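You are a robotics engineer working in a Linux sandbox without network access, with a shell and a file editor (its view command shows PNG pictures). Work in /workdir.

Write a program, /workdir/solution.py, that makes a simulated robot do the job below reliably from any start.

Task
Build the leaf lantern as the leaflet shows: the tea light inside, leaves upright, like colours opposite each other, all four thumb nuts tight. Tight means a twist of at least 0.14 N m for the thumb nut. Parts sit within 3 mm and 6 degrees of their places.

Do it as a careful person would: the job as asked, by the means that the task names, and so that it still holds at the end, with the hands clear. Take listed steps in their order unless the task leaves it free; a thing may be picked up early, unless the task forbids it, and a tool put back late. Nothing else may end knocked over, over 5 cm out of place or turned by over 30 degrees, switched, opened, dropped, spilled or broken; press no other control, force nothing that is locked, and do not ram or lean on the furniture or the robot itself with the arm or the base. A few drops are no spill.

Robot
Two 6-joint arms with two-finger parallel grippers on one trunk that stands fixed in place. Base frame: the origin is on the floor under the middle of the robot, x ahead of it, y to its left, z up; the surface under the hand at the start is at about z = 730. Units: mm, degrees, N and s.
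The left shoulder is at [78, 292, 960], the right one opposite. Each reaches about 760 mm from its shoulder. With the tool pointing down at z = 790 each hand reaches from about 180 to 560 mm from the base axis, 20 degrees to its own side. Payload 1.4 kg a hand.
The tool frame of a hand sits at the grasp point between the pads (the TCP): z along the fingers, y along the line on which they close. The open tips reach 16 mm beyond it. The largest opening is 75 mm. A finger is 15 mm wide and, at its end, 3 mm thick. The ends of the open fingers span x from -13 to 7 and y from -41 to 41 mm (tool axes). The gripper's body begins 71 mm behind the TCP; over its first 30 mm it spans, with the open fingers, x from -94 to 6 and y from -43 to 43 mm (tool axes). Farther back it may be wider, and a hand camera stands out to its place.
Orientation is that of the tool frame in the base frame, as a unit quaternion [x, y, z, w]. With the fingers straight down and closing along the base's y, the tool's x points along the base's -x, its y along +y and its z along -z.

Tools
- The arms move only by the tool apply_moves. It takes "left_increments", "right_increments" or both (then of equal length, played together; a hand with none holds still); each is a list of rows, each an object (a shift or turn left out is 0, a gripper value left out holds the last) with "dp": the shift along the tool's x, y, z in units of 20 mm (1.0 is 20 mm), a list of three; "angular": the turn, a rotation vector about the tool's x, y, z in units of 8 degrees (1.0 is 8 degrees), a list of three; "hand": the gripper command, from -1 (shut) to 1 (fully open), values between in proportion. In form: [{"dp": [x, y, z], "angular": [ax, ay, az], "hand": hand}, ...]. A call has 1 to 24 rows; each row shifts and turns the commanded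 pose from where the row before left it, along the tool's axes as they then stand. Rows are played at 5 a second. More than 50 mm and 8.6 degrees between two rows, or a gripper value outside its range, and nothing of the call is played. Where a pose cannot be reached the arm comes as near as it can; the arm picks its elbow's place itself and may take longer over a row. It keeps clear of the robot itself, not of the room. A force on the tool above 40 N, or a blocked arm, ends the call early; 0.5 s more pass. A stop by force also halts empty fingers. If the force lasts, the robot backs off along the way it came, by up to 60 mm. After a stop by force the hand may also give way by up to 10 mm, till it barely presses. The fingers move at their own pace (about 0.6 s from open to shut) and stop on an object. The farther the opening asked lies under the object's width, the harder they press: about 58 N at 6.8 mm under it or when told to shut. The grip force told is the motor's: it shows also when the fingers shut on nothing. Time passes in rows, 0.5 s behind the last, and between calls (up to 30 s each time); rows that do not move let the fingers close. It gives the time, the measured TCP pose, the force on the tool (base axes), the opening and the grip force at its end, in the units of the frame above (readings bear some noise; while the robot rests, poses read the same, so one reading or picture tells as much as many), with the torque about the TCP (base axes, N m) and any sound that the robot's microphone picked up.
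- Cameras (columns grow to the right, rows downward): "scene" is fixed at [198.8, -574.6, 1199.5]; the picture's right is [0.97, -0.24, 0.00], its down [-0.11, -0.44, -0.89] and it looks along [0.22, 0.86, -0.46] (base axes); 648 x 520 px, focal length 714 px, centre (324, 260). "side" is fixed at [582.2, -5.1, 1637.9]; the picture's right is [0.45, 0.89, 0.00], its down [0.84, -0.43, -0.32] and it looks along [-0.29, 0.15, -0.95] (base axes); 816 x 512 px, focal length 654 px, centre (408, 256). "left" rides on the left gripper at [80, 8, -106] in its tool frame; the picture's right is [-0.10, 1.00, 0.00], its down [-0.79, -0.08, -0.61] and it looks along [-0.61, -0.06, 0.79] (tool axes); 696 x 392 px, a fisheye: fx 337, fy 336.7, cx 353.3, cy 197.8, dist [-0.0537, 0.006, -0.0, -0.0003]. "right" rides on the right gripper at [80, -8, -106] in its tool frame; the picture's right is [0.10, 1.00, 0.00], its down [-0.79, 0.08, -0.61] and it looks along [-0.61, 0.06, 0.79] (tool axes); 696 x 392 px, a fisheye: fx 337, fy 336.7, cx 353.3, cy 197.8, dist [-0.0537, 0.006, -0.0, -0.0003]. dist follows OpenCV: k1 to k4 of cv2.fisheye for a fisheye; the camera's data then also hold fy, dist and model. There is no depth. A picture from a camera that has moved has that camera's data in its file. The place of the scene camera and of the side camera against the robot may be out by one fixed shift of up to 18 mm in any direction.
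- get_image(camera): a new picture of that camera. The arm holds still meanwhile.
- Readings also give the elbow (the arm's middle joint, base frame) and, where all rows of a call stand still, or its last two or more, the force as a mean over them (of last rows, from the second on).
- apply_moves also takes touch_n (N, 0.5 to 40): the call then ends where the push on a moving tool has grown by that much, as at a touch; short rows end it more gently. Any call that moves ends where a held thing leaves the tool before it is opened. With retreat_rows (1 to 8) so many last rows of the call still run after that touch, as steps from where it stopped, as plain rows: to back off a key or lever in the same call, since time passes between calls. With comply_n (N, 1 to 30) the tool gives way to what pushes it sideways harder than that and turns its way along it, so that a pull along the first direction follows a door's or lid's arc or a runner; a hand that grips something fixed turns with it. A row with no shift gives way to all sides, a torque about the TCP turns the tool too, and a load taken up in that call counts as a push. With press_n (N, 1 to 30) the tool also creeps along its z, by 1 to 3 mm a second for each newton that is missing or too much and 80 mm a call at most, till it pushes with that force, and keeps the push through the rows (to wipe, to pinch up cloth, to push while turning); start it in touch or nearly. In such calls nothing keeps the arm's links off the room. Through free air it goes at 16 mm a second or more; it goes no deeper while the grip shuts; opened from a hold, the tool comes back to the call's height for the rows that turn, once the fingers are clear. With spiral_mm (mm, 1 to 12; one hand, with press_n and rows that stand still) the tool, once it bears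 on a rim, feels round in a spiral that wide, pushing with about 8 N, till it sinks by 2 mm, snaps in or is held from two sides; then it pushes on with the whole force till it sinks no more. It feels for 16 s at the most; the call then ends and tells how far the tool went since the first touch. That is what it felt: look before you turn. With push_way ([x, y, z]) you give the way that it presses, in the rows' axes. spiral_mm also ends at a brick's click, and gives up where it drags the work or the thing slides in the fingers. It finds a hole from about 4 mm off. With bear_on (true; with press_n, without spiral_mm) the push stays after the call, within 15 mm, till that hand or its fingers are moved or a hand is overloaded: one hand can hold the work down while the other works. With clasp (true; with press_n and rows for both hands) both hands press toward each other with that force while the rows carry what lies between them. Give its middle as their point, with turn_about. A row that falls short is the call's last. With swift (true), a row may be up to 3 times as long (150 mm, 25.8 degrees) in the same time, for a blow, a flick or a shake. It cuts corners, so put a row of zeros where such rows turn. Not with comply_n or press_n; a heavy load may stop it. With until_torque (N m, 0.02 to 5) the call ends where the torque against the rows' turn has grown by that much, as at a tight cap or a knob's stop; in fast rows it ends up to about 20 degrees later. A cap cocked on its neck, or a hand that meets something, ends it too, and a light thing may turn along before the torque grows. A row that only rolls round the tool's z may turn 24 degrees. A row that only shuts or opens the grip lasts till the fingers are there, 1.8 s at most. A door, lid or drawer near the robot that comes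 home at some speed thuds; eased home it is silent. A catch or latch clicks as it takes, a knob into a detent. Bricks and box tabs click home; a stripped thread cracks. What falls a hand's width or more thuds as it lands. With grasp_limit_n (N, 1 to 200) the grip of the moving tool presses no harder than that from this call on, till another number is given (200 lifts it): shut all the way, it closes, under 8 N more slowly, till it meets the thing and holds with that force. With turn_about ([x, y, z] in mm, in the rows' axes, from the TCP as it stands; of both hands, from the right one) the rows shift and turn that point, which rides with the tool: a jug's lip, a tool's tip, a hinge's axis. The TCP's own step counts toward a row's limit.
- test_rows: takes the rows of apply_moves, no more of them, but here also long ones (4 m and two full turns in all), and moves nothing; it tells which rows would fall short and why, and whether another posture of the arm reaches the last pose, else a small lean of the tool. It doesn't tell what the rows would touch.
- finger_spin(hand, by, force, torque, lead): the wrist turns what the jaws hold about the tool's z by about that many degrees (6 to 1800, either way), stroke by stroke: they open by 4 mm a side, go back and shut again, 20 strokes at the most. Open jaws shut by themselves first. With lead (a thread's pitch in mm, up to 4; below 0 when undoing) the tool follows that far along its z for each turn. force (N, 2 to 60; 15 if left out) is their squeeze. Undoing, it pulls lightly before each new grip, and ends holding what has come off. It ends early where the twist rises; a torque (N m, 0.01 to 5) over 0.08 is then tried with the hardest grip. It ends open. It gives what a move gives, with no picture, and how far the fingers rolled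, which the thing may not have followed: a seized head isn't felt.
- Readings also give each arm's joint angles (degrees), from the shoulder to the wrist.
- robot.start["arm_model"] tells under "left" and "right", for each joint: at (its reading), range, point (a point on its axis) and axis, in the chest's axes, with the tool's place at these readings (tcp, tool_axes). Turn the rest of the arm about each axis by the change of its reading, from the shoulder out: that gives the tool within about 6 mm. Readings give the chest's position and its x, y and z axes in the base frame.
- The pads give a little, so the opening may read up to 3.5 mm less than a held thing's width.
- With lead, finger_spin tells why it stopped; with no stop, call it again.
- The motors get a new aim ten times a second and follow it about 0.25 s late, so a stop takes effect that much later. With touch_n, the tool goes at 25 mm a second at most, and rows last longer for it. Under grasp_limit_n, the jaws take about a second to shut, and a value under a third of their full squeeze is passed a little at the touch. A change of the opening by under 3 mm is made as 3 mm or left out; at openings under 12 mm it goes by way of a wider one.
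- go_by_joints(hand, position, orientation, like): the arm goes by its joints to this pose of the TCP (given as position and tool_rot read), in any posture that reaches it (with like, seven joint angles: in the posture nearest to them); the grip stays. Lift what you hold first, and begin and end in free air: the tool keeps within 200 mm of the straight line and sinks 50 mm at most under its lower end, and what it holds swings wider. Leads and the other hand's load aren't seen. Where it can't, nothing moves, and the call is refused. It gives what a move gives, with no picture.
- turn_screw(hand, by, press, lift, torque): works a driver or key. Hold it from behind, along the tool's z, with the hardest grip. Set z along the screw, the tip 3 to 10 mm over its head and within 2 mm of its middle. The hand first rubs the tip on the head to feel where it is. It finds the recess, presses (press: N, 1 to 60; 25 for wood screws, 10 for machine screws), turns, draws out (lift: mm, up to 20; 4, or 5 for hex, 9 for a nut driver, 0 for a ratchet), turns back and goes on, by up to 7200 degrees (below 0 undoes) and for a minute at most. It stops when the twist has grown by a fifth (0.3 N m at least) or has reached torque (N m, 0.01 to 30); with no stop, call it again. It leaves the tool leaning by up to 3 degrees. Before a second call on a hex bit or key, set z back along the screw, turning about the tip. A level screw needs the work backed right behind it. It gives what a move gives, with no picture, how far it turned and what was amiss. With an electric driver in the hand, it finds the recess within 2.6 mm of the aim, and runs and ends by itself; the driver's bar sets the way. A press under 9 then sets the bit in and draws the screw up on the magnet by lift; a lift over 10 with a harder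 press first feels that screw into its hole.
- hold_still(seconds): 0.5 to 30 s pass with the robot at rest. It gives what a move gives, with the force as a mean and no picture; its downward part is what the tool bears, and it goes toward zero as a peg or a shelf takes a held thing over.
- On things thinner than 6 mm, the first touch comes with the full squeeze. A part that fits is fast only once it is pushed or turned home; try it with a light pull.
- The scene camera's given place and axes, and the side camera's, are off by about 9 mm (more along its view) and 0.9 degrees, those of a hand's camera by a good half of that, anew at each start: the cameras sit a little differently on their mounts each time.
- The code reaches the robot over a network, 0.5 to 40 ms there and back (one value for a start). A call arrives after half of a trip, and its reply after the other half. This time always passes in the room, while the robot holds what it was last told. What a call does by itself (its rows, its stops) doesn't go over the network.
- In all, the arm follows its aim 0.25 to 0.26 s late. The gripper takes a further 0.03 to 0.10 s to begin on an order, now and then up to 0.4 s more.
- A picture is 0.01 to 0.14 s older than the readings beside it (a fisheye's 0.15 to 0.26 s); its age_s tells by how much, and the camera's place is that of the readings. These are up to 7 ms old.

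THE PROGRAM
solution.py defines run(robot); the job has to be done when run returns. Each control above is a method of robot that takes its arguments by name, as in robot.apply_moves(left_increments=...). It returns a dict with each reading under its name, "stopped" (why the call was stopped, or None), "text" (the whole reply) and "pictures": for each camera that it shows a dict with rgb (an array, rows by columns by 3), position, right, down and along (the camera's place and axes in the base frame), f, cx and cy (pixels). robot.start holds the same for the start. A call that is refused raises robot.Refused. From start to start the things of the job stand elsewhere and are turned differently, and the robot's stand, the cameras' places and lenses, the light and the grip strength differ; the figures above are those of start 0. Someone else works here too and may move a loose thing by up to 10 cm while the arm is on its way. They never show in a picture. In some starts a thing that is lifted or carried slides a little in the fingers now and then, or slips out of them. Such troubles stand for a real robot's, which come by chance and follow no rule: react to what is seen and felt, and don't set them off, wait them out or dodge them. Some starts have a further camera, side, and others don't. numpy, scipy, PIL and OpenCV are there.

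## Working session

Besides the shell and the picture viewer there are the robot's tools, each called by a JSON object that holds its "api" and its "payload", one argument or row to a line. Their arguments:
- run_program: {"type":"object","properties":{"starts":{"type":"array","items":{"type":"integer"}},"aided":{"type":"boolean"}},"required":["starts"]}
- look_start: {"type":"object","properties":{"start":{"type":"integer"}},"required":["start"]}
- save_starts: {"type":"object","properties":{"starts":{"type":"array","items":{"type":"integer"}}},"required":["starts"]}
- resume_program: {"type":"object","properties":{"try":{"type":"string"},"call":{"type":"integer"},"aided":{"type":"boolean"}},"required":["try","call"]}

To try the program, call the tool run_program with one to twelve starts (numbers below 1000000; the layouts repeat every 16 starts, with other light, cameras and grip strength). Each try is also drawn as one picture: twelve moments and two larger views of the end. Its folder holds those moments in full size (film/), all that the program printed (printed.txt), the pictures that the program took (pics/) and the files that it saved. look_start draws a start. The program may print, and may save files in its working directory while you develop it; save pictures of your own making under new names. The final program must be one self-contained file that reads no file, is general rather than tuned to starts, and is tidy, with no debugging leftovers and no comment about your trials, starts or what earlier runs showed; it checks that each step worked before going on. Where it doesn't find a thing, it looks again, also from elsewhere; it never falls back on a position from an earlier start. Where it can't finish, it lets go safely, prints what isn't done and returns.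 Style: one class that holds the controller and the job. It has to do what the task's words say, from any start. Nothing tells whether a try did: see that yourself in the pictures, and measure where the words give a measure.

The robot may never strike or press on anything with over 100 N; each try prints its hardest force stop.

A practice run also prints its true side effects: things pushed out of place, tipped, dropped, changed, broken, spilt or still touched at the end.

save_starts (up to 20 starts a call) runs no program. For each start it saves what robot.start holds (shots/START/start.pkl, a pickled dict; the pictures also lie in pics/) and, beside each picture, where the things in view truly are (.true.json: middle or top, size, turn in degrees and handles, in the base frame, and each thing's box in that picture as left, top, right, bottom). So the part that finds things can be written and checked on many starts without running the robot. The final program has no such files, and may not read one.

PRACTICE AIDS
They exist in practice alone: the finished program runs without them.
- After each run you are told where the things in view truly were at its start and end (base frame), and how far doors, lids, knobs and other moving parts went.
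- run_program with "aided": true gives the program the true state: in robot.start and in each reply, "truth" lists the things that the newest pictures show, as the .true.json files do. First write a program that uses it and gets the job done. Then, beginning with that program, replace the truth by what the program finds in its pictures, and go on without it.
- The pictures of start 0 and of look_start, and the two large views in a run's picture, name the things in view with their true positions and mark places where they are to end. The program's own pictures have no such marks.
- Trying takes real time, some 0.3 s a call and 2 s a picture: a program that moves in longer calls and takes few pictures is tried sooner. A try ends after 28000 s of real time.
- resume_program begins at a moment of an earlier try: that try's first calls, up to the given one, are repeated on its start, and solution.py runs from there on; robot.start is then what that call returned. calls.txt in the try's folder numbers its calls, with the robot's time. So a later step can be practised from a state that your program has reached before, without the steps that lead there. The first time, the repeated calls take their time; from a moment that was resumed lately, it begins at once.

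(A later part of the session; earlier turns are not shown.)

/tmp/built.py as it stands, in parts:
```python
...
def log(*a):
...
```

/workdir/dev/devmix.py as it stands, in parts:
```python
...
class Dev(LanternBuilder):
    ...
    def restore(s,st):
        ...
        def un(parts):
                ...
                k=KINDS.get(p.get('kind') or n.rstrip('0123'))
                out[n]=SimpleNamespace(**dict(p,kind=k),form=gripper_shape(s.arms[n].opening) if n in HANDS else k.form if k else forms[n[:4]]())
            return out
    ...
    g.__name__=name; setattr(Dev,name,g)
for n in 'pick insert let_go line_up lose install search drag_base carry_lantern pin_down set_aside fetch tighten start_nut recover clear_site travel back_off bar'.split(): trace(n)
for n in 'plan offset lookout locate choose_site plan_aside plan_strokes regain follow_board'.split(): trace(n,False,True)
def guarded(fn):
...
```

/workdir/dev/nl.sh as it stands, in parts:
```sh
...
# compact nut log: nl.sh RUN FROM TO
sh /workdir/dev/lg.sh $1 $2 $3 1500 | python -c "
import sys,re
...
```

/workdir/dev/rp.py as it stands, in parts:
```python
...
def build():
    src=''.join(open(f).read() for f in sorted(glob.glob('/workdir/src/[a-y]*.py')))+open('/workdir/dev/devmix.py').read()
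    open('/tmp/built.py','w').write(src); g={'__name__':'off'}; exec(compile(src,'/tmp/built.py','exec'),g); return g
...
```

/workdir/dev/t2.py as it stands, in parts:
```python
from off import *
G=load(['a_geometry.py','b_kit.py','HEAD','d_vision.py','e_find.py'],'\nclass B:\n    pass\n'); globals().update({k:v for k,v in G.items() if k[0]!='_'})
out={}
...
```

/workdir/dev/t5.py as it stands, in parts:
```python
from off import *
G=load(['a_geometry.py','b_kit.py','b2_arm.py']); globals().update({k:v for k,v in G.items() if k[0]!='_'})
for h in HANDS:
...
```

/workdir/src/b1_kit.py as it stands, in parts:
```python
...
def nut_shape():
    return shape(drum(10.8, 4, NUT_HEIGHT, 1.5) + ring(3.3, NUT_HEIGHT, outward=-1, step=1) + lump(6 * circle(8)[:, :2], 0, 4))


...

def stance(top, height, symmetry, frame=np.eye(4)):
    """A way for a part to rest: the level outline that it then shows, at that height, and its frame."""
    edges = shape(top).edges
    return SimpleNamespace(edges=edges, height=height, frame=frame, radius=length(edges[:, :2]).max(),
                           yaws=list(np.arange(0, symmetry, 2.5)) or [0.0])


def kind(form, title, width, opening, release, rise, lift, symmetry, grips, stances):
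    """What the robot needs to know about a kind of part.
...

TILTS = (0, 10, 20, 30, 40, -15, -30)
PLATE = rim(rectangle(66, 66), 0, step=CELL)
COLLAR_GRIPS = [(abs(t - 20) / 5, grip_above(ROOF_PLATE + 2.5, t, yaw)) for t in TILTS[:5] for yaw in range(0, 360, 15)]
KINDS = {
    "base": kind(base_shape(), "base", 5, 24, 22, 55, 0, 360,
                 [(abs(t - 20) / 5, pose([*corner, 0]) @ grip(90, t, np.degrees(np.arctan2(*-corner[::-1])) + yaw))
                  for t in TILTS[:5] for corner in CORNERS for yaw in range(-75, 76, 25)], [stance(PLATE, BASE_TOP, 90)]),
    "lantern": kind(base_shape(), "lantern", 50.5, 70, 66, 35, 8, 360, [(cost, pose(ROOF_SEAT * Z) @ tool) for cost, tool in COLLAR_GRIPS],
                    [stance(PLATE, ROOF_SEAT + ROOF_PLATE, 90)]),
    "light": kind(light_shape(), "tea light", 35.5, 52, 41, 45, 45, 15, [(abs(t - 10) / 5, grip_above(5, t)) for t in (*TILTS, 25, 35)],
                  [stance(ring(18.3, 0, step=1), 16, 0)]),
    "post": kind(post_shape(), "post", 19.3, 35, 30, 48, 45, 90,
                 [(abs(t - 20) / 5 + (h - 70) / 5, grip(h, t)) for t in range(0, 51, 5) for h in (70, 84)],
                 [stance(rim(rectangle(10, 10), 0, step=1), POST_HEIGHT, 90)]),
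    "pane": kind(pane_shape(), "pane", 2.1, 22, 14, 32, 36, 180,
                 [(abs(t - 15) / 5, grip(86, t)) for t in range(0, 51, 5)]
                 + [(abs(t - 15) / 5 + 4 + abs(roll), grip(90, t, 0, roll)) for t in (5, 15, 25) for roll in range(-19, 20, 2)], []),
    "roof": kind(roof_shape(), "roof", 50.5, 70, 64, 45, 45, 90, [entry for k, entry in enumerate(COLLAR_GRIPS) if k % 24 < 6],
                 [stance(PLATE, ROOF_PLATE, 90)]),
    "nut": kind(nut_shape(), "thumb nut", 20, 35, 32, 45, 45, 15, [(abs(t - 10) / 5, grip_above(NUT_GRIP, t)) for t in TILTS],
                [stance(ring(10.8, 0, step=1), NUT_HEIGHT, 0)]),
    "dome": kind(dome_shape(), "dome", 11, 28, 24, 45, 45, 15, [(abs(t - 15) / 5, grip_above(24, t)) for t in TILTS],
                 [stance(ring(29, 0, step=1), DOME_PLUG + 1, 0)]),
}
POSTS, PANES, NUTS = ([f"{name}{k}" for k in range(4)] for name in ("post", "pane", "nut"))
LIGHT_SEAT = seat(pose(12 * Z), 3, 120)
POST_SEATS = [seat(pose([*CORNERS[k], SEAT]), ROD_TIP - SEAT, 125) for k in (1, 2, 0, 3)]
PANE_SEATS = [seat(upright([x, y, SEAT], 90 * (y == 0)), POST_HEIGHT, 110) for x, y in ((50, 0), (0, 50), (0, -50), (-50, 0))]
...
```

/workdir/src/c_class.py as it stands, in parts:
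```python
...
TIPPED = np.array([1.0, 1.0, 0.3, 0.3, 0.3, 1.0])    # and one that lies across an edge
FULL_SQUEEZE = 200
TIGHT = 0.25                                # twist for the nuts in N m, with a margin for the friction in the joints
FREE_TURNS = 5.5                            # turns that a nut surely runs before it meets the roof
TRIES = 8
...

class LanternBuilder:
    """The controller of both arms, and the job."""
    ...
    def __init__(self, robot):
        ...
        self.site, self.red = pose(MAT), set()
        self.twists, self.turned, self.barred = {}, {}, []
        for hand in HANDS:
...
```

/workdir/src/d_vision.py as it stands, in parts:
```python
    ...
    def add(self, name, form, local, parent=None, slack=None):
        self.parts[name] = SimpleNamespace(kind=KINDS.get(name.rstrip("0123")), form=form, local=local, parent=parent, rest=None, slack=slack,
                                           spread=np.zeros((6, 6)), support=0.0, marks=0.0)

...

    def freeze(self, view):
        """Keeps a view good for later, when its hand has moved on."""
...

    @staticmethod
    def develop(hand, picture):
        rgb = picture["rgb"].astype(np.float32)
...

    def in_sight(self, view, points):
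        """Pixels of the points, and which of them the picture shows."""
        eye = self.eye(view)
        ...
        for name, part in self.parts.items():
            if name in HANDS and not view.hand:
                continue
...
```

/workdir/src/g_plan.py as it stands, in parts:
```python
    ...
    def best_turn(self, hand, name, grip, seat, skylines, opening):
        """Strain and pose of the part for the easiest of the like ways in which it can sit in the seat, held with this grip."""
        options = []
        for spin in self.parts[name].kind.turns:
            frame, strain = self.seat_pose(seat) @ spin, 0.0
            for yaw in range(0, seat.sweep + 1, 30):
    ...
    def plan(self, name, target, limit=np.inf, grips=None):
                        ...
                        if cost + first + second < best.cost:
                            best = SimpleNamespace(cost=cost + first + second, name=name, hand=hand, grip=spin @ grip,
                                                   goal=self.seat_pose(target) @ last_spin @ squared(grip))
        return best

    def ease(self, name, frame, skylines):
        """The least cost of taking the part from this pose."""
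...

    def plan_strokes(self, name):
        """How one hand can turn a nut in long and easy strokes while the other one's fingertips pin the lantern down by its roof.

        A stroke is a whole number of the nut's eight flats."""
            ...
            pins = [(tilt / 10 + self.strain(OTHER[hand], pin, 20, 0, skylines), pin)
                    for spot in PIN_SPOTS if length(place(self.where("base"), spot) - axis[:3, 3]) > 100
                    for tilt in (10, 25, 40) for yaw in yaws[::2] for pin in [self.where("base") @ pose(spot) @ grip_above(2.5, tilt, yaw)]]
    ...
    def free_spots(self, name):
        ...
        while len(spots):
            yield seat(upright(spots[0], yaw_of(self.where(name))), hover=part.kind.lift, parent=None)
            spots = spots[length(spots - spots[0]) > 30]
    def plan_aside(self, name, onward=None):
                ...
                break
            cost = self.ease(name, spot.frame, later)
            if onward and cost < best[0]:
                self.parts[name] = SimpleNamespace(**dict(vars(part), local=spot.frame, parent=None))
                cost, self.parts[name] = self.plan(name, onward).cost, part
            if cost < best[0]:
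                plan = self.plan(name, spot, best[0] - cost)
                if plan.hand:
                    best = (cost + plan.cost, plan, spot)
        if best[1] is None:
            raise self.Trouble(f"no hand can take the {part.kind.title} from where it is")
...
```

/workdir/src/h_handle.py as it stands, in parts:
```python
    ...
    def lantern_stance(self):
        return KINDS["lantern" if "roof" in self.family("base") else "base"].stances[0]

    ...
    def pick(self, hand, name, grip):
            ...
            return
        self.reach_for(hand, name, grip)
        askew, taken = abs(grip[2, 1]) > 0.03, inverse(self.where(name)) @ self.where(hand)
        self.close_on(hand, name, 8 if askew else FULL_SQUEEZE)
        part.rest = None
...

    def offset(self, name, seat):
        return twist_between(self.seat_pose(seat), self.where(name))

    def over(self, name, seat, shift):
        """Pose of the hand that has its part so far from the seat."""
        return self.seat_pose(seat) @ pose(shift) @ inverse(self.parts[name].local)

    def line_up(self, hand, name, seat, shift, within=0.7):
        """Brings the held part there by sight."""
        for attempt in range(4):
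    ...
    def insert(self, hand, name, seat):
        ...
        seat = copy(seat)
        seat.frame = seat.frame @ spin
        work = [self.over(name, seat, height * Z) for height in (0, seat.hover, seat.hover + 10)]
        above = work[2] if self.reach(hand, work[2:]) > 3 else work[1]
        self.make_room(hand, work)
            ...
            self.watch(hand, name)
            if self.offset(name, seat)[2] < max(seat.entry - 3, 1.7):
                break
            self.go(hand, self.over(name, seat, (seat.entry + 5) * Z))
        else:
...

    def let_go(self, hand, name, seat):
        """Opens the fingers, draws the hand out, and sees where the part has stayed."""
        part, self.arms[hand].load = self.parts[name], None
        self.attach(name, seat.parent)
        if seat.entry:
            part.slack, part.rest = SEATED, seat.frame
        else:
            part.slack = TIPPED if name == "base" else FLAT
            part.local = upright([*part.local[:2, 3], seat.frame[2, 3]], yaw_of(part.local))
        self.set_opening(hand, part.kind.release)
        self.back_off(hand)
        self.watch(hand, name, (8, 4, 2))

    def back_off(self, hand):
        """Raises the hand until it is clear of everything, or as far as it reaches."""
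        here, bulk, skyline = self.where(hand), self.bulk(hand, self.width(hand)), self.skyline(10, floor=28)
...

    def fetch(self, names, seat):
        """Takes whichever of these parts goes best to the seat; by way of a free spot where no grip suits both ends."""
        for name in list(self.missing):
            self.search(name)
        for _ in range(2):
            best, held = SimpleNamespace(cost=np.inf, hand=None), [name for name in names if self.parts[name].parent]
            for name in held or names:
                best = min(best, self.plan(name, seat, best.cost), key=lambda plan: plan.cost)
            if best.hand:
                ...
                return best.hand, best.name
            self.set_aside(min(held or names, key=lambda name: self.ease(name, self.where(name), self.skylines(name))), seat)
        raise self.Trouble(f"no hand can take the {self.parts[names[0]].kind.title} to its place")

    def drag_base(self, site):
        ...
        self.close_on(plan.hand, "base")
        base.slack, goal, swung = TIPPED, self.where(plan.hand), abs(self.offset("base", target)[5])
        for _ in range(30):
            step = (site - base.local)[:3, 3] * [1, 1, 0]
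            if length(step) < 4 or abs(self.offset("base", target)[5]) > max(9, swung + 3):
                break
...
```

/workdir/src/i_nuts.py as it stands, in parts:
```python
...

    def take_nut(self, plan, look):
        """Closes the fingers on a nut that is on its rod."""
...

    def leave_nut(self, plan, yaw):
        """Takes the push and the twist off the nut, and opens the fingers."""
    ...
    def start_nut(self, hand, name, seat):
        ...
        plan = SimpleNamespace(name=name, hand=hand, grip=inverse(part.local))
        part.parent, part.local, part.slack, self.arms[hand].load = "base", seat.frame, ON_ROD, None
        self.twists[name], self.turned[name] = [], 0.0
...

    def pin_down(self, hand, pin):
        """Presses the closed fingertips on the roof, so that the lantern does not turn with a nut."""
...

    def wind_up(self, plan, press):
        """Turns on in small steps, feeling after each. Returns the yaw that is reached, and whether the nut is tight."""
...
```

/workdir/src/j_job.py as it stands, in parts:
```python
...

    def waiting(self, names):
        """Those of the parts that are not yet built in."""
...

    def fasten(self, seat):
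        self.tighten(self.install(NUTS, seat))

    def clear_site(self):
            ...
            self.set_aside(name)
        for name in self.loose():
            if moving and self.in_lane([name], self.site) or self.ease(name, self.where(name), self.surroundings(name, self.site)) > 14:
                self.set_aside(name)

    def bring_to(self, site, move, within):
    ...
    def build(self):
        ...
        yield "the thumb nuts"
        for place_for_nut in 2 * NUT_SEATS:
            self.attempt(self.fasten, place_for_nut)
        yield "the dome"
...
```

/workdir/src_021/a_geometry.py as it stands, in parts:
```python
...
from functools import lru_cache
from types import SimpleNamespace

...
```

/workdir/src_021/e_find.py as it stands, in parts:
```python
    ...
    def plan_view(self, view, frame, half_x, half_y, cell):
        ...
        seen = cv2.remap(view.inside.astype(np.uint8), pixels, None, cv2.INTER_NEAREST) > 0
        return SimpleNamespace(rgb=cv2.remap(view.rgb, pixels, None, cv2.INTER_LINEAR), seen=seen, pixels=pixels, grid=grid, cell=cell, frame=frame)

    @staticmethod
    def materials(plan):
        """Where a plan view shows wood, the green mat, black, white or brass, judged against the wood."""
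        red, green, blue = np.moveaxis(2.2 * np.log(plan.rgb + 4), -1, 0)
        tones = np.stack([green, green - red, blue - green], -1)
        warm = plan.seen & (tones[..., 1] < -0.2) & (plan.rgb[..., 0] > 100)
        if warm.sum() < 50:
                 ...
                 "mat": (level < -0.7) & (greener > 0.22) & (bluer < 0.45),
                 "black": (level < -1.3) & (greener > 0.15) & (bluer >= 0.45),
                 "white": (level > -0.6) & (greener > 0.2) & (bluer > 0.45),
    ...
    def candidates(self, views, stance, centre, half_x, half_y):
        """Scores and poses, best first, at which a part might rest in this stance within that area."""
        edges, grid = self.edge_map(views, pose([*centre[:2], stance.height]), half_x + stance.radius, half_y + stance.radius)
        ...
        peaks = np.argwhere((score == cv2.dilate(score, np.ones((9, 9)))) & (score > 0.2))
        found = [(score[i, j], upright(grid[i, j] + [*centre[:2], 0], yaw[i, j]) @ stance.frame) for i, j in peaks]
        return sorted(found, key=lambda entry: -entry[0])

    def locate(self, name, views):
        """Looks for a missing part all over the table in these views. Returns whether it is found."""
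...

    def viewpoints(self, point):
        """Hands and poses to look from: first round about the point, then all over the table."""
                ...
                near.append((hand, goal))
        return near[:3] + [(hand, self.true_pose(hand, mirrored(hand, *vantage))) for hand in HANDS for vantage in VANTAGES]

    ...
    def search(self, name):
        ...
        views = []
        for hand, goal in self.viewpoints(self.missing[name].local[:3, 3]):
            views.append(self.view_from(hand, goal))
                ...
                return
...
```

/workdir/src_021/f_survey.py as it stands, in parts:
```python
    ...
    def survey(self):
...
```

View /workdir/v/a.png

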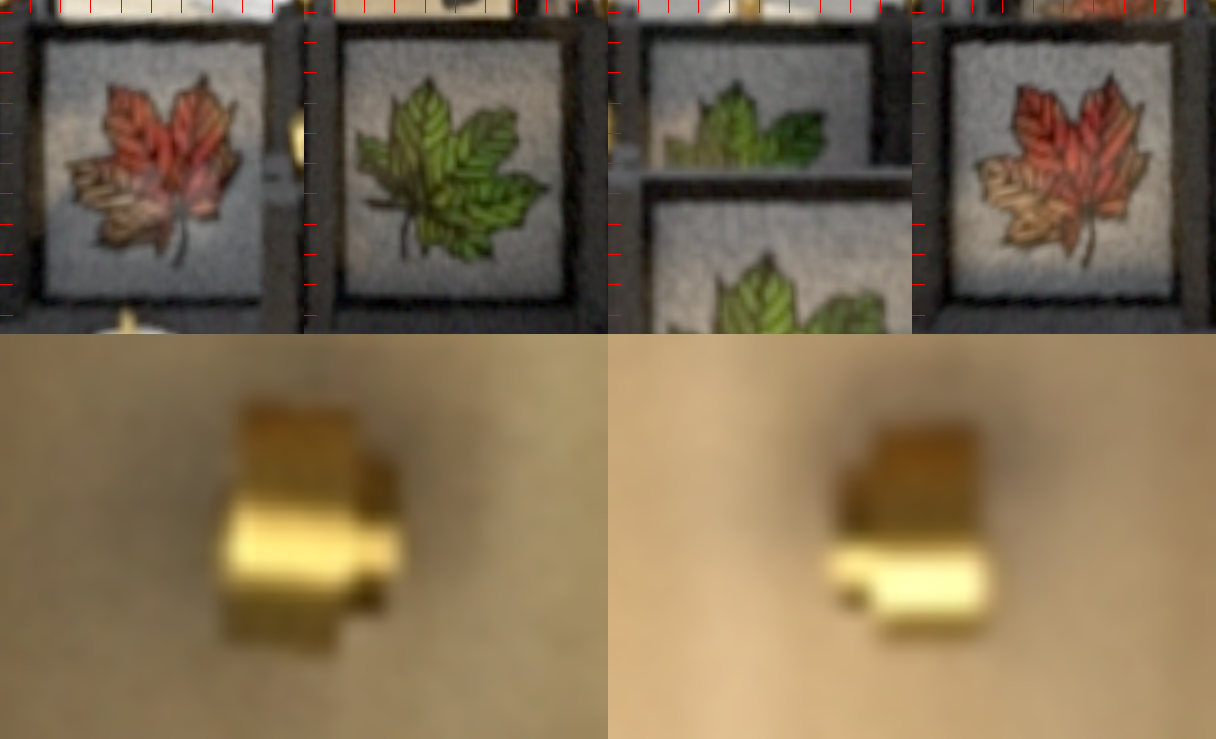

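```bash
cd /workdir; rm -rf src_025; cp -r src src_025; cat > /tmp/e1.py <<'E'
import sys; sys.path.insert(0,'/workdir/dev')
from ed import sub
K='b1_kit.py'
sub(K,'''    return shape(drum(10.8, 4, NUT_HEIGHT, 1.5) + ring(3.3, NUT_HEIGHT, outward=-1, step=1) + lump(6 * circle(8)[:, :2], 0, 4))''',
'''    bore = ring(3.3, NUT_HEIGHT, outward=-1, step=1) + ring(3.3, 0, -1, -1, step=1)
    return shape(drum(10.8, 4, NUT_HEIGHT, 1.5) + bore + ring(6.8, 0, -1, step=2.5) + barrel(6.8, 0, 4))''')
old=open('/workdir/src/'+K).read()
i=old.index('def kind(form'); j=old.index('TILTS = (0')
old=old[:i]+'''def kind(form, title, material, jaws, rise, lift, symmetry, grips, upright_stance, leans=(), waist=0.0, paint=None):
    """What the robot needs to know about a kind of part.

    jaws holds what they read on it, what they need to go round it, and to leave it; they come down to it from rise mm above; lift
    frees it from where it stands; it looks the same after a turn of symmetry degrees; grips are pairs of a cost and a tool pose in its
    frame. When it has fallen, it rests at one of the leans, and is taken at the height of its waist. paint are points of its material."""
    points = skin(form)
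    middle = (points.min(0) + points.max(0)) / 2
    if paint is None:
        paint = points[np.linspace(0, len(points) - 1, 50).astype(int)]
        paint = paint - 1.5 * unit(paint - middle)
    return SimpleNamespace(form=form, skin=points, middle=middle, small=length(points - middle).max() < 40, title=title, material=material,
                           paint=paint, width=jaws[0], opening=jaws[1], release=jaws[2], rise=rise, lift=lift, grips=grips,
                           turns=[upright([0, 0, 0], yaw) for yaw in range(0, 360, symmetry)], stance=upright_stance, leans=(0, *leans), waist=waist)


def leaning(kind, tool):
    """How a part, held with this grip, stands on the board: a small one leans as far as the hand needs to stay clear of the board."""
    tilt = np.degrees(np.arctan2(-tool[2, 0], -tool[2, 2]))
    lean = pose(rotation=turn(kind.small * (tilt - np.clip(tilt, -30, 44)) * tool[:3, 1]))
    return shifted(lean, -min(place(lean, kind.skin)[:, 2].min(), place(lean @ tool, gripper_skin(kind.release))[:, 2].min() - 1.5) * Z)


def seat(frame, entry=0.0, hover=25.0, parent="base", sweep=0, free=False):
    """A place for a part. From entry mm above, it is guided; it comes down from hover mm above; there it is turned by sweep degrees.
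    On a free one it may stand turned any way."""
    return SimpleNamespace(frame=frame, entry=entry, hover=hover, parent=parent, sweep=sweep, free=free)


'''+old[j:]
i=old.index('KINDS = {'); j=old.index('POSTS, PANES, NUTS =')
old=old[:i]+'''KINDS = {
    "base": kind(base_shape(), "base", "black", (5, 24, 22), 55, 0, 360,
                 [(abs(t - 20) / 5, pose([*corner, 0]) @ grip(90, t, np.degrees(np.arctan2(*-corner[::-1])) + yaw))
                  for t in TILTS[:5] for corner in CORNERS for yaw in range(-75, 76, 25)], stance(PLATE, BASE_TOP, 90)),
    "lantern": kind(base_shape(), "lantern", "black", (50.5, 70, 66), 35, 8, 360,
                    [(cost, pose(ROOF_SEAT * Z) @ tool) for cost, tool in COLLAR_GRIPS], stance(PLATE, ROOF_SEAT + ROOF_PLATE, 90)),
    "light": kind(light_shape(), "tea light", "white", (35.5, 52, 41), 45, 45, 15,
                  [(abs(t - 10) / 5, grip_above(5, t)) for t in (*TILTS, 25, 35)], stance(ring(18.3, 0, step=1), 16, 0), (90, 132), 8,
                  np.vstack([radius * circle(12) + height * Z for radius in (10, 16) for height in (3, 14)])),
    "post": kind(post_shape(), "post", "black", (19.3, 35, 30), 48, 45, 90,
                 [(abs(t - 20) / 5 + (h - 70) / 5, grip(h, t)) for t in range(0, 51, 5) for h in (70, 84)],
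                 stance(rim(rectangle(10, 10), 0, step=1), POST_HEIGHT, 90), (90,), 76),
    "pane": kind(pane_shape(), "pane", "black", (2.1, 22, 14), 32, 36, 180,
                 [(abs(t - 15) / 5, grip(86, t)) for t in range(0, 51, 5)]
                 + [(abs(t - 15) / 5 + 4 + abs(roll), grip(90, t, 0, roll)) for t in (5, 15, 25) for roll in range(-19, 20, 2)],
                 None, (90,), paint=shape(rim(rectangle(40, 46, 0, 49), 0, step=7)).edges[:, [0, 2, 1]]),
    "roof": kind(roof_shape(), "roof", "black", (50.5, 70, 64), 45, 45, 90,
                 [entry for k, entry in enumerate(COLLAR_GRIPS) if k % 24 < 6], stance(PLATE, ROOF_PLATE, 90), (180,)),
    "nut": kind(nut_shape(), "thumb nut", "brass", (20, 35, 32), 45, 45, 15, [(abs(t - 10) / 4, grip_above(NUT_GRIP, t)) for t in TILTS],
                stance(ring(10.8, 0, step=1), NUT_HEIGHT, 0), (90, 180), 9),
    "dome": kind(dome_shape(), "dome", "brass", (11, 28, 24), 45, 45, 15, [(abs(t - 15) / 5, grip_above(24, t)) for t in TILTS],
                 stance(ring(29, 0, step=1), DOME_PLUG + 1, 0), (45, 130), 30),
}
'''+old[j:]
old=old.replace('''def stance(top, height, symmetry, frame=np.eye(4)):
    """A way for a part to rest: the level outline that it then shows, at that height, and its frame."""
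    edges = shape(top).edges
    return SimpleNamespace(edges=edges, height=height, frame=frame, radius=length(edges[:, :2]).max(),
                           yaws=list(np.arange(0, symmetry, 2.5)) or [0.0])''','''def stance(top, height, symmetry):
    """The level outline that a part shows at that height when it stands upright."""
    edges = shape(top).edges
    return SimpleNamespace(edges=edges, height=height, radius=length(edges[:, :2]).max(), yaws=list(np.arange(0, symmetry, 2.5)) or [0.0])''')
open('/workdir/src/'+K,'w').write(old)

V='d_vision.py'
sub(V,'''parent=parent, rest=None, slack=slack,
                                           spread=np.zeros((6, 6)), support=0.0, marks=0.0)''','''parent=parent, rest=None, slack=slack,
                                           spread=np.zeros((6, 6)), support=0.0, marks=0.0, haunts=[])''')
old=open('/workdir/src/'+V).read()
i=old.index('    def freeze(self'); j=old.index('    @staticmethod\n    def develop')
old=old[:i]+'''    def silhouette(self, view, names, margin):
        """The pixels that these parts cover, with a margin."""
        covered = np.zeros(view.inside.shape, np.uint8)
        for name in names:
            for body in self.parts[name].form.solids:
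                points = place(inverse(self.eye(view)) @ self.where(name), body.points)
                points = (points[:, None, None] + np.linspace(0, 1, 5)[:, None] * (points[:, None] - points[:, None, None])).reshape(-1, 3)
                points = points[points[:, 2] > 0.3 * length(points)]
                if len(points) > 2:
                    cv2.fillConvexPoly(covered, cv2.convexHull(project(view.lens, points).astype(np.int32)), 1)
        return cv2.dilate(covered, np.ones((2 * margin + 1,) * 2)) > 0

    def freeze(self, view):
        """Keeps a view good for later, when its hand has moved on."""
        view.inside = (cv2.erode(view.inside.astype(np.uint8), np.ones((7, 7))) > 0) & ~self.silhouette(view, HANDS, 3)
        view.eye, view.hand = self.eye(view), None
        return view

'''+old[j:]
open('/workdir/src/'+V,'w').write(old)

F='e_find.py'
old=open('/workdir/src/'+F).read()
old=old.replace('seen=seen, pixels','inside=seen, pixels').replace('plan.seen','plan.inside')
old=old.replace('''    def materials(plan):
        """Where a plan view shows wood, the green mat, black, white or brass, judged against the wood."""
        red, green, blue = np.moveaxis(2.2 * np.log(plan.rgb + 4), -1, 0)
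        tones = np.stack([green, green - red, blue - green], -1)
        warm = plan.inside & (tones[..., 1] < -0.2) & (plan.rgb[..., 0] > 100)''','''    def materials(view):
        """Where a view shows wood, the green mat, black, white or brass, judged against the wood."""
        red, green, blue = np.moveaxis(2.2 * np.log(cv2.GaussianBlur(view.rgb, (0, 0), 0.7) + 4), -1, 0)
        tones = np.stack([green, green - red, blue - green], -1)
        warm = view.inside & (tones[..., 1] < -0.2) & (view.rgb[..., 0] > 100)''')
old=old.replace('''"black": (level < -1.3) & (greener > 0.15) & (bluer >= 0.45),''','''"black": (level < -1.3) & (greener > 0.15) & (bluer >= 0.45) | (level < -2.4) & (bluer > 0.1),''')
old=old.replace("(found & plan.inside).astype","(found & view.inside).astype")
old=old.replace('''upright(grid[i, j] + [*centre[:2], 0], yaw[i, j]) @ stance.frame)''','''upright(grid[i, j] + [*centre[:2], 0], yaw[i, j]))''')
old=old.replace('at which a part might rest in this stance within that area','at which a part might stand upright within that area')
i=old.index('    def locate(self'); j=old.index('    def viewpoints(self')
old=old[:i]+'''    def evidence(self, view, material):
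        """For each pixel: 1 where it shows this material on no known thing of it, -1 where nothing of it can be, else 0."""
        shows = self.materials(view)[material] > 0
        known = [name for name in self.parts if name not in HANDS]
        alike = [name for name in known if (self.parts[name].kind or KINDS["base"]).material == material and name != "room"]
        return np.float32(shows & ~self.silhouette(view, alike, 2)) - (~shows & view.inside & ~self.silhouette(view, known, 0))

    def fallen(self, kind, views):
        """Poses, best first, in which a part that has fallen anyhow would show its colour where the views do."""
        chance, ground = np.random.default_rng(0), self.skyline(0)
        maps = [cv2.GaussianBlur(self.evidence(view, kind.material), (0, 0), 1.2) for view in views]
        body = kind.skin[::len(kind.skin) // 150 + 1] - kind.middle

        def weight(points):
            total = 0
            for view, evidence in zip(views, maps):
                cells = np.clip(project(view.lens, place(inverse(view.eye), points)).round().astype(int), 0, np.array(evidence.shape[::-1]) - 1)
                total = total + np.minimum(*(factor * evidence[cells[..., 1], cells[..., 0]] for factor in (1, 2)))
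            return total

        def rested(trials):
            """Places, rotations and scores for rows of x, y, yaw, lean and spin, each let down onto what stands there."""
            rotations = Rotation.from_euler("ZXZ", trials[:, 2:], degrees=True).as_matrix().transpose(0, 2, 1)
            places = trials[:, None, :3] * [1, 1, 0]
            points = places + (body - unit(body)) @ rotations
            places[:, 0, 2] = (ground(points) - (body @ rotations)[..., 2]).max(1)
            return places[:, 0], rotations.transpose(0, 2, 1), weight(places + (kind.paint - kind.middle) @ rotations).mean(1)

        cells = np.mgrid[-BOARD[0] - 40:BOARD[0] + 60:4, -BOARD[1] - 60:BOARD[1] + 60:4, TABLE + 2:160:4].reshape(3, -1).T
        cells = cells[cells[:, 2] > ground(cells)]
        odds = np.maximum(weight(cells) - 1.2, 0) ** 3
        if not odds.any():
            return []
        count, free = 5000, not kind.small
        trials = np.c_[chance.choice(cells[:, :2], count, p=odds / odds.sum()), chance.uniform(0, 360, count), chance.choice(kind.leans, count), np.zeros(count)]
        trials[::2, 3:] += free * chance.uniform(-1, 1, (count // 2, 2)) * [70, 20]
        trials[:, :2] -= Rotation.from_euler("ZXZ", trials[:, 2:], degrees=True).apply(chance.choice(kind.paint - kind.middle, count))[:, :2]
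        scores = rested(trials)[2]
        for kept, rounds, step in ((1500, 8, 8), (500, 16, 4), (200, 30, 2)):
            order = np.argsort(-scores)[:kept]
            trials, scores = trials[order], scores[order]
            for _ in range(rounds):
                others = trials + step * chance.normal(size=(kept, 5)) * (chance.random((kept, 5)) < 0.5) * [0.7, 0.7, 1, free, 2 * free]
                better = (found := rested(others)[2]) > scores
                trials[better], scores[better] = others[better], found[better]
        frames = []
        for middle, rotation, score in sorted(zip(*rested(trials)), key=lambda entry: -entry[2]):
            frame = pose(middle, rotation) @ pose(-kind.middle)
            ends = place(frame, kind.middle + [[0, 0, -25], [0, 0, 25]])
            if score > 0.3 * scores.max() and all(length(ends - other).max() > 9 for other, _ in frames):
                frames.append((ends, frame))
        return [frame for _, frame in frames[:24]]

    def settle(self, kind, frame):
        """The pose of a part laid flat where it is nearly so, and how it can move there along the axes of the job."""
        lean = min(kind.leans, key=lambda lean: abs(lean - lean_of(frame)))
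        tilt = np.cross(Z, frame[:3, 2]) if 0 < lean < 180 else frame[:3, 0] * [1, 1, 0]
        rotation = turn(Z * np.degrees(np.arctan2(tilt[1], tilt[0]))) @ turn(X * lean)
        flat = pose(place(frame, kind.middle), rotation) @ pose(-kind.middle)
        points = place(flat, kind.skin)
        heights = self.skyline(0, self.missing)(points[points[:, 2] < points[:, 2].min() + 1])
        if abs(lean - lean_of(frame)) < 4 and np.ptp(heights) < 0.1 and abs(points[:, 2].min() - heights[0]) < 10:
            return shifted(flat, (heights[0] - points[:, 2].min()) * Z), FLAT
        return frame, TIPPED

    def locate(self, name, views, anyhow=True):
        """Looks for a missing part in these views: where it has been, upright on the table, and lying anyhow. Returns whether it is found."""
        part, kind, taken = self.missing[name], self.missing[name].kind, self.skyline(2)
        frames = [frame for _, frame in self.candidates(views, kind.stance, [0, 0], *(BOARD + 25)) if taken(frame[:3, 3]) < 5] if kind.stance else []
        frames = frames[:4] + (self.fallen(kind, views) if anyhow else [])
        guesses = [(0.12, *haunt) for haunt in part.haunts] + [(0, None, *self.settle(kind, frame)) for frame in frames]
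        shows, self.parts[name], best = [self.materials(view)[kind.material] for view in views], part, (0.45, None)
        for bonus, part.parent, part.local, slack in guesses:
            axes = part.local[:3, :3].T
            self.fit(views, {name: (part.local, carried_spread(pose(kind.middle, axes), np.multiply(slack, [3, 3, 6, 25, 25, 6])))}, [name], (6, 4, 3, 2, 2))
            sights = [self.in_sight(view, place(self.where(name), kind.paint), name) for view in views]
            colours = np.concatenate([image[tuple(pixels[shown].round().astype(int).T[::-1])] for image, (pixels, shown) in zip(shows, sights)])
            score = part.support * part.marks / (part.marks + 8) * min(1, colours.sum() / (0.8 * len(colours) + 5)) + bonus
            if score > best[0]:
                best = (score, part.parent, part.local, (np.reshape(slack, (2, 3)) @ np.abs(axes.T)).ravel())
        if len(best) == 2:
            del self.parts[name]
            return False
        part.parent, part.local, part.slack = best[1:]
        part.rest = part.local
        del self.missing[name]
        return True

    def lose(self, name, reason):
        """Notes that a part's place is no longer known."""
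        part = self.parts[name]
        if part.parent not in HANDS:
            part.haunts = [(part.parent, part.local if part.rest is None else part.rest, part.slack)]
        self.attach(name, None)
        if name != "base":
            self.missing[name], part.rest = self.parts.pop(name), None
            part.lost_at = part.local[:3, 3]
        raise self.Trouble(f"the {part.kind.title} {reason}")

'''+old[j:]
old=old.replace('self.viewpoints(self.missing[name].local[:3, 3])','self.viewpoints(self.missing[name].lost_at)')
old=old.replace('len(views) % 3 == 0 and','len(views) % 4 == 0 and').replace('return near[:3] +','return near +')
open('/workdir/src/'+F,'w').write(old)
sub(V,"haunts=[])","haunts=[], lost_at=local[:3, 3])")
sub(V,'''    def in_sight(self, view, points):
        """Pixels of the points, and which of them the picture shows."""''','''    def in_sight(self, view, points, through=None):
        """Pixels of the points, and which of them the picture shows, if it could see through that part."""''')
sub(V,"            if name in HANDS and not view.hand:","            if name in HANDS and not view.hand or name == through:")
sub('f_survey.py',"self.locate(name, views) for","self.locate(name, views, False) for")
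sub('h_handle.py','else "base"].stances[0]','else "base"].stance')
E
cat dev/ed.py; python /tmp/e1.py
```

```text
def sub(f,a,b,n=1):
    f='/workdir/'+(f if '/' in f else 'src/'+f); s=open(f).read(); assert s.count(a)>=1,(f,a); assert n==0 or s.count(a)==1,('many',f,a); open(f,'w').write(s.replace(a,b))
```

```bash
cd /workdir; cat > /tmp/e2.py <<'E'
import sys; sys.path.insert(0,'/workdir/dev')
from ed import sub
def cut(f,a,b,new):
    f='/workdir/src/'+f; s=open(f).read(); i=s.index(a); j=s.index(b,i) if b else len(s); open(f,'w').write(s[:i]+new+s[j:])
F='e_find.py'
cut(F,'    def settle(self','    def viewpoints(self','''    def settle(self, kind, frame):
        """Pose and slack of a part found in this pose: laid flat, where it is nearly so and on level ground."""
        lean = min(kind.leans, key=lambda lean: abs(lean - lean_of(frame)))
        axis = np.cross(Z, frame[:3, 2]) if 0 < lean < 180 else frame[:3, 0]
        rotation = turn(Z * np.degrees(np.arctan2(axis[1], axis[0]))) @ turn(X * lean)
        flat = pose(place(frame, kind.middle), rotation) @ pose(-kind.middle)
        points = place(flat, kind.skin)
        heights = self.skyline(0)(points[points[:, 2] < points[:, 2].min() + 1])
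        if abs(lean - lean_of(frame)) < 4 and np.ptp(heights) == 0 and abs(points[:, 2].min() - heights[0]) < 10:
            return lying(None, shifted(flat, (heights[0] - points[:, 2].min()) * Z), (FLAT.reshape(2, 3) @ np.abs(rotation)).ravel())
        return lying(None, frame, PROPPED)

    def locate(self, name, views, anyhow=True):
        """Looks for a missing part in these views: where it has been, upright on the table, and lying anyhow. Returns whether it is found."""
        part, kind, taken = self.missing[name], self.missing[name].kind, self.skyline(2)
        frames = [frame for _, frame in self.candidates(views, kind.stance, [0, 0], *(BOARD + 25)) if taken(frame[:3, 3]) < 5] if kind.stance else []
        frames = frames[:4] + (self.fallen(kind, views) if anyhow else [])
        guesses = [(0.12, haunt) for haunt in part.haunts] + [(0, self.settle(kind, frame)) for frame in frames]
        shows, self.parts[name], best = [self.materials(view)[kind.material] for view in views], part, (0.45, None)
        for bonus, guess in guesses:
            vars(part).update(guess)
            doubt = carried_spread(pose(kind.middle), np.multiply(part.slack, [3, 3, 3, 6, 6, 6]))
            self.fit(views, {name: (part.local, doubt)}, [name], (6, 4, 3, 2, 2))
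            sights = [self.in_sight(view, place(self.where(name), kind.paint), name) for view in views]
            colours = np.concatenate([image[tuple(pixels[shown].round().astype(int).T[::-1])] for image, (pixels, shown) in zip(shows, sights)])
            score = part.support * part.marks / (part.marks + 8) * min(1, colours.sum() / (0.8 * len(colours) + 5)) + bonus
            if score > best[0]:
                best = (score, dict(guess, local=part.local, rest=part.local if part.slack is PROPPED else part.rest))
        if best[1] is None:
            del self.parts[name]
            return False
        vars(part).update(best[1])
        del self.missing[name]
        return True

    def lose(self, name, reason):
        """Notes that a part's place is no longer known."""
        part = self.parts[name]
        if part.parent not in HANDS:
            part.haunts = [lying(part.parent, part.local, part.slack, part.rest)]
        if name != "base":
            part.lost_at = place(self.where(name), part.kind.middle)
            self.missing[name] = self.parts.pop(name)
        else:
            self.attach(name, None)
        raise self.Trouble(f"the {part.kind.title} {reason}")

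''')
C='c_class.py'
sub(C,'''FULL_SQUEEZE = 200
TIGHT = 0.25                                # twist for the nuts in N m, with a margin for the friction in the joints
FREE_TURNS = 5.5 ''','''PROPPED = np.array([1.0, 1.0, 1.0, 1.5, 1.5, 1.5])   # and one that leans on something
FULL_SQUEEZE, NUT_SQUEEZE = 200, 50         # in N; under the second, the fingers slip on a nut before its thread is harmed
TIGHT = 0.27                                # twist for the nuts in N m, with a margin for the friction in the joints
FREE_TURNS = 5.5 ''')
sub(C,'''class LanternBuilder:''','''def lying(parent, local, slack, rest=None):
    """How a part lies: on what, in which pose, how freely, and about which pose it stays if it does."""
    return {"parent": parent, "local": local, "slack": slack, "rest": rest}


def seated(seat):
    return lying(seat.parent, seat.frame, ON_ROD) if seat.sweep else lying(seat.parent, seat.frame, SEATED, seat.frame)


class LanternBuilder:''')
sub(C,'self.twists, self.turned, self.barred = {}, {}, []','self.twists, self.turned, self.barred = {name: [] for name in NUTS}, dict.fromkeys(NUTS, 0.0), []')

P='g_plan.py'
sub(P,'''        options = []
        for spin in self.parts[name].kind.turns:
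''','''        kind, options = self.parts[name].kind, []
        lean = leaning(kind, grip) if seat.free else None
        for spin in [upright([0, 0, 0], yaw) @ lean for yaw in range(0, 360, 30)] if seat.free else kind.turns:
''')
sub(P,'''    def ease(self, name''','''    def plan_righting(self, name):
        """How to take a part that has fallen over: from above, with the fingers slanted toward its foot as far as may be."""
        part, kind, skylines = self.parts[name], self.parts[name].kind, self.skylines(name)
        flips = [np.eye(4), pose(POST_HEIGHT * Z, turn(X * 180))][:1 + (name in POSTS)]
        options = []
        for spin, tilt in product([flip @ spin for flip in flips for spin in kind.turns], range(-175, 180, 10)):
            tool = self.where(name) @ spin @ grip(kind.waist, tilt)
            if tool[2, 2] < -0.6 and abs(tool[2, 1]) < (0.14 if kind.small else 0.72) and (kind.small or abs(tilt) < 80):
                lift = max(0, 1.5 - self.headroom(gripper_skin(kind.opening), [tool], skylines[0]))
                held = inverse(self.where(name) @ spin) @ shifted(tool, lift * Z)
                cost = abs(tilt - 10) / 5 + lift / 2 + self.strain_at(held, self.where(name) @ spin, kind, skylines)
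        return options

    def ease(self, name''')
cut(P,'    def plan_righting(self','    def ease(self','''    def plan_righting(self, name):
        """How to take a part that has fallen over: from above, with the fingers slanted toward its foot as far as may be."""
        kind, skylines, options = self.parts[name].kind, self.skylines(name), []
        flips = [np.eye(4), pose(POST_HEIGHT * Z, turn(X * 180))][:1 + (name in POSTS)]
        for flip, spin, tilt in product(flips, kind.turns, range(-175, 180, 5)):
            frame = self.where(name) @ flip @ spin
            tool = frame @ grip(kind.waist, tilt)
            if tool[2, 2] < -0.6 and abs(tool[2, 1]) < (0.14 if kind.small else 0.72) and (kind.small or abs(tilt) < 85):
                lift = max(0, 1.5 - self.headroom(gripper_skin(kind.opening), [tool], skylines[0]))
                tool = shifted(tool, lift * Z)
                options += [SimpleNamespace(cost=abs(tilt - 10) / 4 + lift / 2 + self.strain(hand, tool, kind.rise, kind.opening, skylines),
                                            hand=hand, frame=frame, grip=inverse(frame) @ tool) for hand in HANDS if lift < 9]
        spots = list(islice(self.free_spots(name), 20))
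        for option in sorted(options, key=lambda option: option.cost):
            if option.cost < np.inf and any(self.best_turn(option.hand, name, option.grip, spot, skylines, kind.release)[0] < 12 for spot in spots):
                return option
        raise self.Trouble(f"no hand can take the {kind.title} from where it has fallen")

''')
sub(P,'yaw_of(self.where(name))), hover=part.kind.lift, parent=None)','yaw_of(self.where(name))), hover=part.kind.lift, parent=None, free=True)')
sub(P,'''            cost = self.ease(name, spot.frame, later)
            if onward and cost < best[0]:
                self.parts[name] = SimpleNamespace(**dict(vars(part), local=spot.frame, parent=None))
                cost, self.parts[name] = self.plan(name, onward).cost, part
            if cost < best[0]:
                plan = self.plan(name, spot, best[0] - cost)
                if plan.hand:
                    best = (cost + plan.cost, plan, spot)
''','''            plan = self.plan(name, spot, best[0])
            if plan.hand:
                self.parts[name] = SimpleNamespace(**dict(vars(part), local=upright(spot.frame[:3, 3], yaw_of(plan.end)), parent=None))
                cost = plan.cost + (self.plan(name, onward, best[0] - plan.cost).cost if onward else self.ease(name, self.where(name), later))
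                self.parts[name] = part
                if cost < best[0] - 0.01:
                    best = (cost, plan, spot)
''')
sub(P,'''                            best = SimpleNamespace(cost=cost + first + second, name=name, hand=hand, grip=spin @ grip,
                                                   goal=self.seat_pose(target) @ last_spin @ squared(grip))''','''                            end = self.seat_pose(target) @ last_spin
                            best = SimpleNamespace(cost=cost + first + second, name=name, hand=hand, grip=spin @ grip, end=end, goal=end @ squared(grip))''')
sub(P,'''    def plan_strokes(self, name):
        """How one hand can turn a nut in long and easy strokes while the other one's fingertips pin the lantern down by its roof.
''','''    def plan_strokes(self, name, pinned):
        """How one hand can turn a nut in long and easy strokes; if pinned, while the other one's fingertips hold the roof down.
''')
sub(P,"for spot in PIN_SPOTS if length(","for spot in PIN_SPOTS if pinned and length(")
sub('a_geometry.py','from types import','from itertools import islice, product\nfrom types import')

H='h_handle.py'
sub(H,'''        self.reach_for(hand, name, grip)
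        askew,''','''        self.reach_for(hand, name, grip)
        part.haunts = [lying(part.parent, part.local, part.slack, part.rest)]
        askew,''')
cut(H,'    def offset(self','    def line_up(self','''    def offset(self, name, seat):
        """How far the part is from the seat, along the axes of what bears that."""
        return (self.where(name) - self.seat_pose(seat))[:3, 3] @ self.where(seat.parent)[:3, :3]

    def over(self, name, seat, shift):
        """Pose of the hand that has its part so far from the seat."""
        return self.where(seat.parent) @ shifted(seat.frame, shift) @ inverse(self.parts[name].local)

''')
sub(H,'''        seat.frame = seat.frame @ spin
''','''        seat.frame = seat.frame @ spin
        part.haunts[1:] = [seated(seat)] if seat.entry else []
''')
sub(H,'''            if self.offset(name, seat)[2] < max(seat.entry - 3, 1.7):
                break
''','''            offset = self.offset(name, seat)
            if offset[2] < max(seat.entry - 3, 1.7) and (length(offset[:2]) < 1.8 or not seat.sweep):
                break
''')
cut(H,'    def let_go(self','    def back_off(self','''    def let_go(self, hand, name, seat):
        """Opens the fingers, draws the hand out, and sees where the part has stayed."""
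        part, self.arms[hand].load = self.parts[name], None
        self.attach(name, seat.parent)
        if seat.entry:
            part.slack, part.rest = SEATED, seat.frame
        elif lean_of(part.local) < 30:
            part.slack = TIPPED if name == "base" else FLAT
            part.local = upright([*part.local[:2, 3], MAT[2] * (name == "base" and length(part.local[:2, 3] - MAT[:2]) < 30)], yaw_of(part.local))
        self.set_opening(hand, part.kind.release)
        self.back_off(hand)
        if lean_of(part.local) >= 30 or not self.watch(hand, name, (8, 4, 2)):
            self.lose(name, "has not stayed as it was put")

''')
sub(H,'''    def fetch(self, names, seat):
        """Takes whichever of these parts goes best to the seat; by way of a free spot where no grip suits both ends."""
        for name in list(self.missing):
            self.search(name)
        for _ in range(2):
            best, held = SimpleNamespace(cost=np.inf, hand=None), [name for name in names if self.parts[name].parent]
            for name in held or names:
''','''    def set_upright(self, name, onward):
        """Takes a part that has fallen over, and stands it on a free spot."""
        part, plan = self.parts[name], self.plan_righting(name)
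        part.local, part.rest, part.slack = plan.frame, plan.frame, PROPPED / 2
        self.pick(plan.hand, name, plan.grip)
        self.back_off(plan.hand)
        self.set_aside(name, onward)

    def fetch(self, names, seat):
        """Takes whichever of these parts goes best to the seat; by way of a free spot where no grip suits both ends."""
        for _ in range(3):
            best = SimpleNamespace(cost=np.inf, hand=None)
            names = [name for name in names if self.parts[name].parent or self.parts[name].haunts] or names
            for name in names:
''')
sub(H,'''            self.set_aside(min(held or names, key=lambda name: self.ease(name, self.where(name), self.skylines(name))), seat)
''','''            name = min(names, key=lambda name: self.ease(name, self.where(name), self.skylines(name)))
            (self.set_upright if self.fell_over(name) else self.set_aside)(name, seat)
''')
sub(H,'''    def set_upright(self''','''    def fell_over(self, name):
        return not self.parts[name].parent and lean_of(self.where(name)) > 20

    def set_upright(self''')
sub(H,'''self.where(plan.hand), abs(self.offset("base", target)[5])''','''self.where(plan.hand), abs(yaw_of(base.local) - yaw_of(site))''')
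sub(H,'''abs(self.offset("base", target)[5]) > max''','''abs(yaw_of(base.local) - yaw_of(site)) > max''')

N='i_nuts.py'
cut(N,'    def take_nut(self','    def leave_nut(self','''    def take_nut(self, plan, look=True):
        """Closes the fingers on a nut that is on its rod."""
        if look:
            if not self.watch(plan.hand, plan.name, (8, 4, 2)):
                self.lose(plan.name, "is not on its rod")
            if length(twist_between(self.on_nut(plan, plan.first), self.where(plan.hand))[:3]) > 6:
                self.correct(plan.hand, self.on_nut(plan, plan.first), pace=12)
                self.watch(plan.hand, plan.name)
        self.steer(plan.hand, self.on_nut(plan, plan.first), 1.4)
        self.set_opening(plan.hand, 0, grasp_limit_n=FULL_SQUEEZE if plan.pin is None else NUT_SQUEEZE)
        if abs(self.width(plan.hand) - self.parts[plan.name].kind.width) > 3:
            self.bar(plan.hand, self.on_nut(plan, plan.first), "has missed the thumb nut")

''')
cut(N,'        part.parent, part.local, part.slack, self.arms','    def pin_down(self','''        vars(part).update(seated(seat))
        self.twists[name], self.turned[name], self.arms[hand].load = [], 0.0, None
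        self.stroke(plan, yaw, yaw - seat.sweep, 3)
        self.leave_nut(plan, yaw - seat.sweep)
        if not self.watch(hand, name):
            self.lose(name, "has not stayed on its rod")
        self.back_off(hand)

''')
cut(N,'    def wind_up(self',None,'''    def come_to_nut(self, name, pinned):
        """Brings one hand over the nut, and the other one onto the roof or out of the way. Returns the plan for the strokes."""
        plan = self.plan_strokes(name, pinned)
        hand, helper = plan.hand, OTHER[plan.hand]
        self.arms[hand].release, self.arms[helper].watching = 34, False
        above = shifted(self.on_nut(plan, plan.first), 25 * Z)
        self.make_room(hand, [self.on_nut(plan, yaw) for yaw in np.linspace(plan.first, plan.last, 5)], 34)
        self.travel(hand, above, 34)
        if plan.pin is not None:
            self.travel(helper, shifted(plan.pin, 20 * Z), 0, clearance=4)
            self.travel(hand, above, 34, clearance=4)
            self.pin_down(helper, plan.pin)
        return plan

    def swing_back(self, plan, yaw):
        self.run_rows(plan.hand, self.round_rod(plan, yaw, plan.first, 14), swing=15, swift=True)

    def run_down(self, name):
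        """Runs a nut down its rod in long strokes, until it is near the roof."""
        if self.turned[name] > FREE_TURNS - 0.1:
            return
        plan = self.come_to_nut(name, False)
        while True:
            self.take_nut(plan)
            last = max(plan.last, plan.first - 360 * (FREE_TURNS - self.turned[name]))
            if self.stroke(plan, plan.first, last) > 0.15:
                self.turned[name] = FREE_TURNS
            self.leave_nut(plan, last)
            if self.turned[name] > FREE_TURNS - 0.1:
                return self.back_off(plan.hand)
            self.swing_back(plan, last)

    def tighten(self, name):
        """Turns a nut on in small steps, feeling the twist after each, until it is tight."""
        plan = self.come_to_nut(name, True)
        press, felt = 11 if plan.pin is None else 2, [0.0]
        for count in range(int(4 * 360 / (plan.first - plan.last))):
            self.take_nut(plan, count % 2 == 0 or plan.pin is None)
            yaw, tight = plan.first, False
            while yaw > plan.last and not tight:
                step = min(11.25 if felt[-1] < 0.2 else 3, yaw - plan.last)
                felt.append(self.stroke(plan, yaw, yaw - step, press))
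                yaw, tight = yaw - step, felt[-1] > 1.3 * TIGHT or min(felt[-2:]) > TIGHT or min(felt[-5:]) > 0.8 * TIGHT
            self.leave_nut(plan, yaw)
            if tight:
                for hand in HANDS:
                    self.back_off(hand)
                self.watch(plan.hand, name)
                return
            self.swing_back(plan, yaw)
        raise self.Trouble("the thumb nut does not come tight")
''')
J='j_job.py'
sub(J,'''        for name in names:
            if name in self.family("base") and length(self.offset(name, seat)[:2]) < 10:''','''        self.find_missing()
        for name in names:
            if name in self.family("base") and length(self.offset(name, seat)[:2]) < 10:''')
sub(J,'''    def fasten(self, seat):
        self.tighten(self.install(NUTS, seat))
''','''    def fasten(self, seat, tight):
        name = self.install(NUTS, seat)
        self.run_down(name)
        if tight:
            self.tighten(name)
''')
sub(J,'''        for name in list(self.missing):
            self.search(name)
        moving =''','''        self.find_missing()
        moving =''')
sub(J,'''        for name in self.loose():
            if moving''','''        for name in self.loose():
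            if self.fell_over(name):
                self.set_upright(name, None)
            elif moving''')
sub(J,'''    def waiting(self, names):''','''    def find_missing(self):
        for name in list(self.missing):
            self.search(name)

    def waiting(self, names):''')
sub(J,'''        for place_for_nut in 2 * NUT_SEATS:
            self.attempt(self.fasten, place_for_nut)''','''        for tight, place_for_nut in product((False, True), NUT_SEATS):
            self.attempt(self.fasten, place_for_nut, tight)''')
E
python /tmp/e2.py; sed -i 's/tighten start_nut/tighten run_down set_upright start_nut/; s/plan_aside plan_strokes/plan_aside plan_righting plan_strokes/' dev/devmix.py; sed -i "s/out\[n\]=SimpleNamespace(\*\*dict(p,kind=k)/out[n]=SimpleNamespace(**dict({'haunts':[],'lost_at':p['local'][:3,3]},**dict(p,kind=k))/" dev/devmix.py; sh dev/mk.sh dev/x8.py
```

```text
(no output)
```

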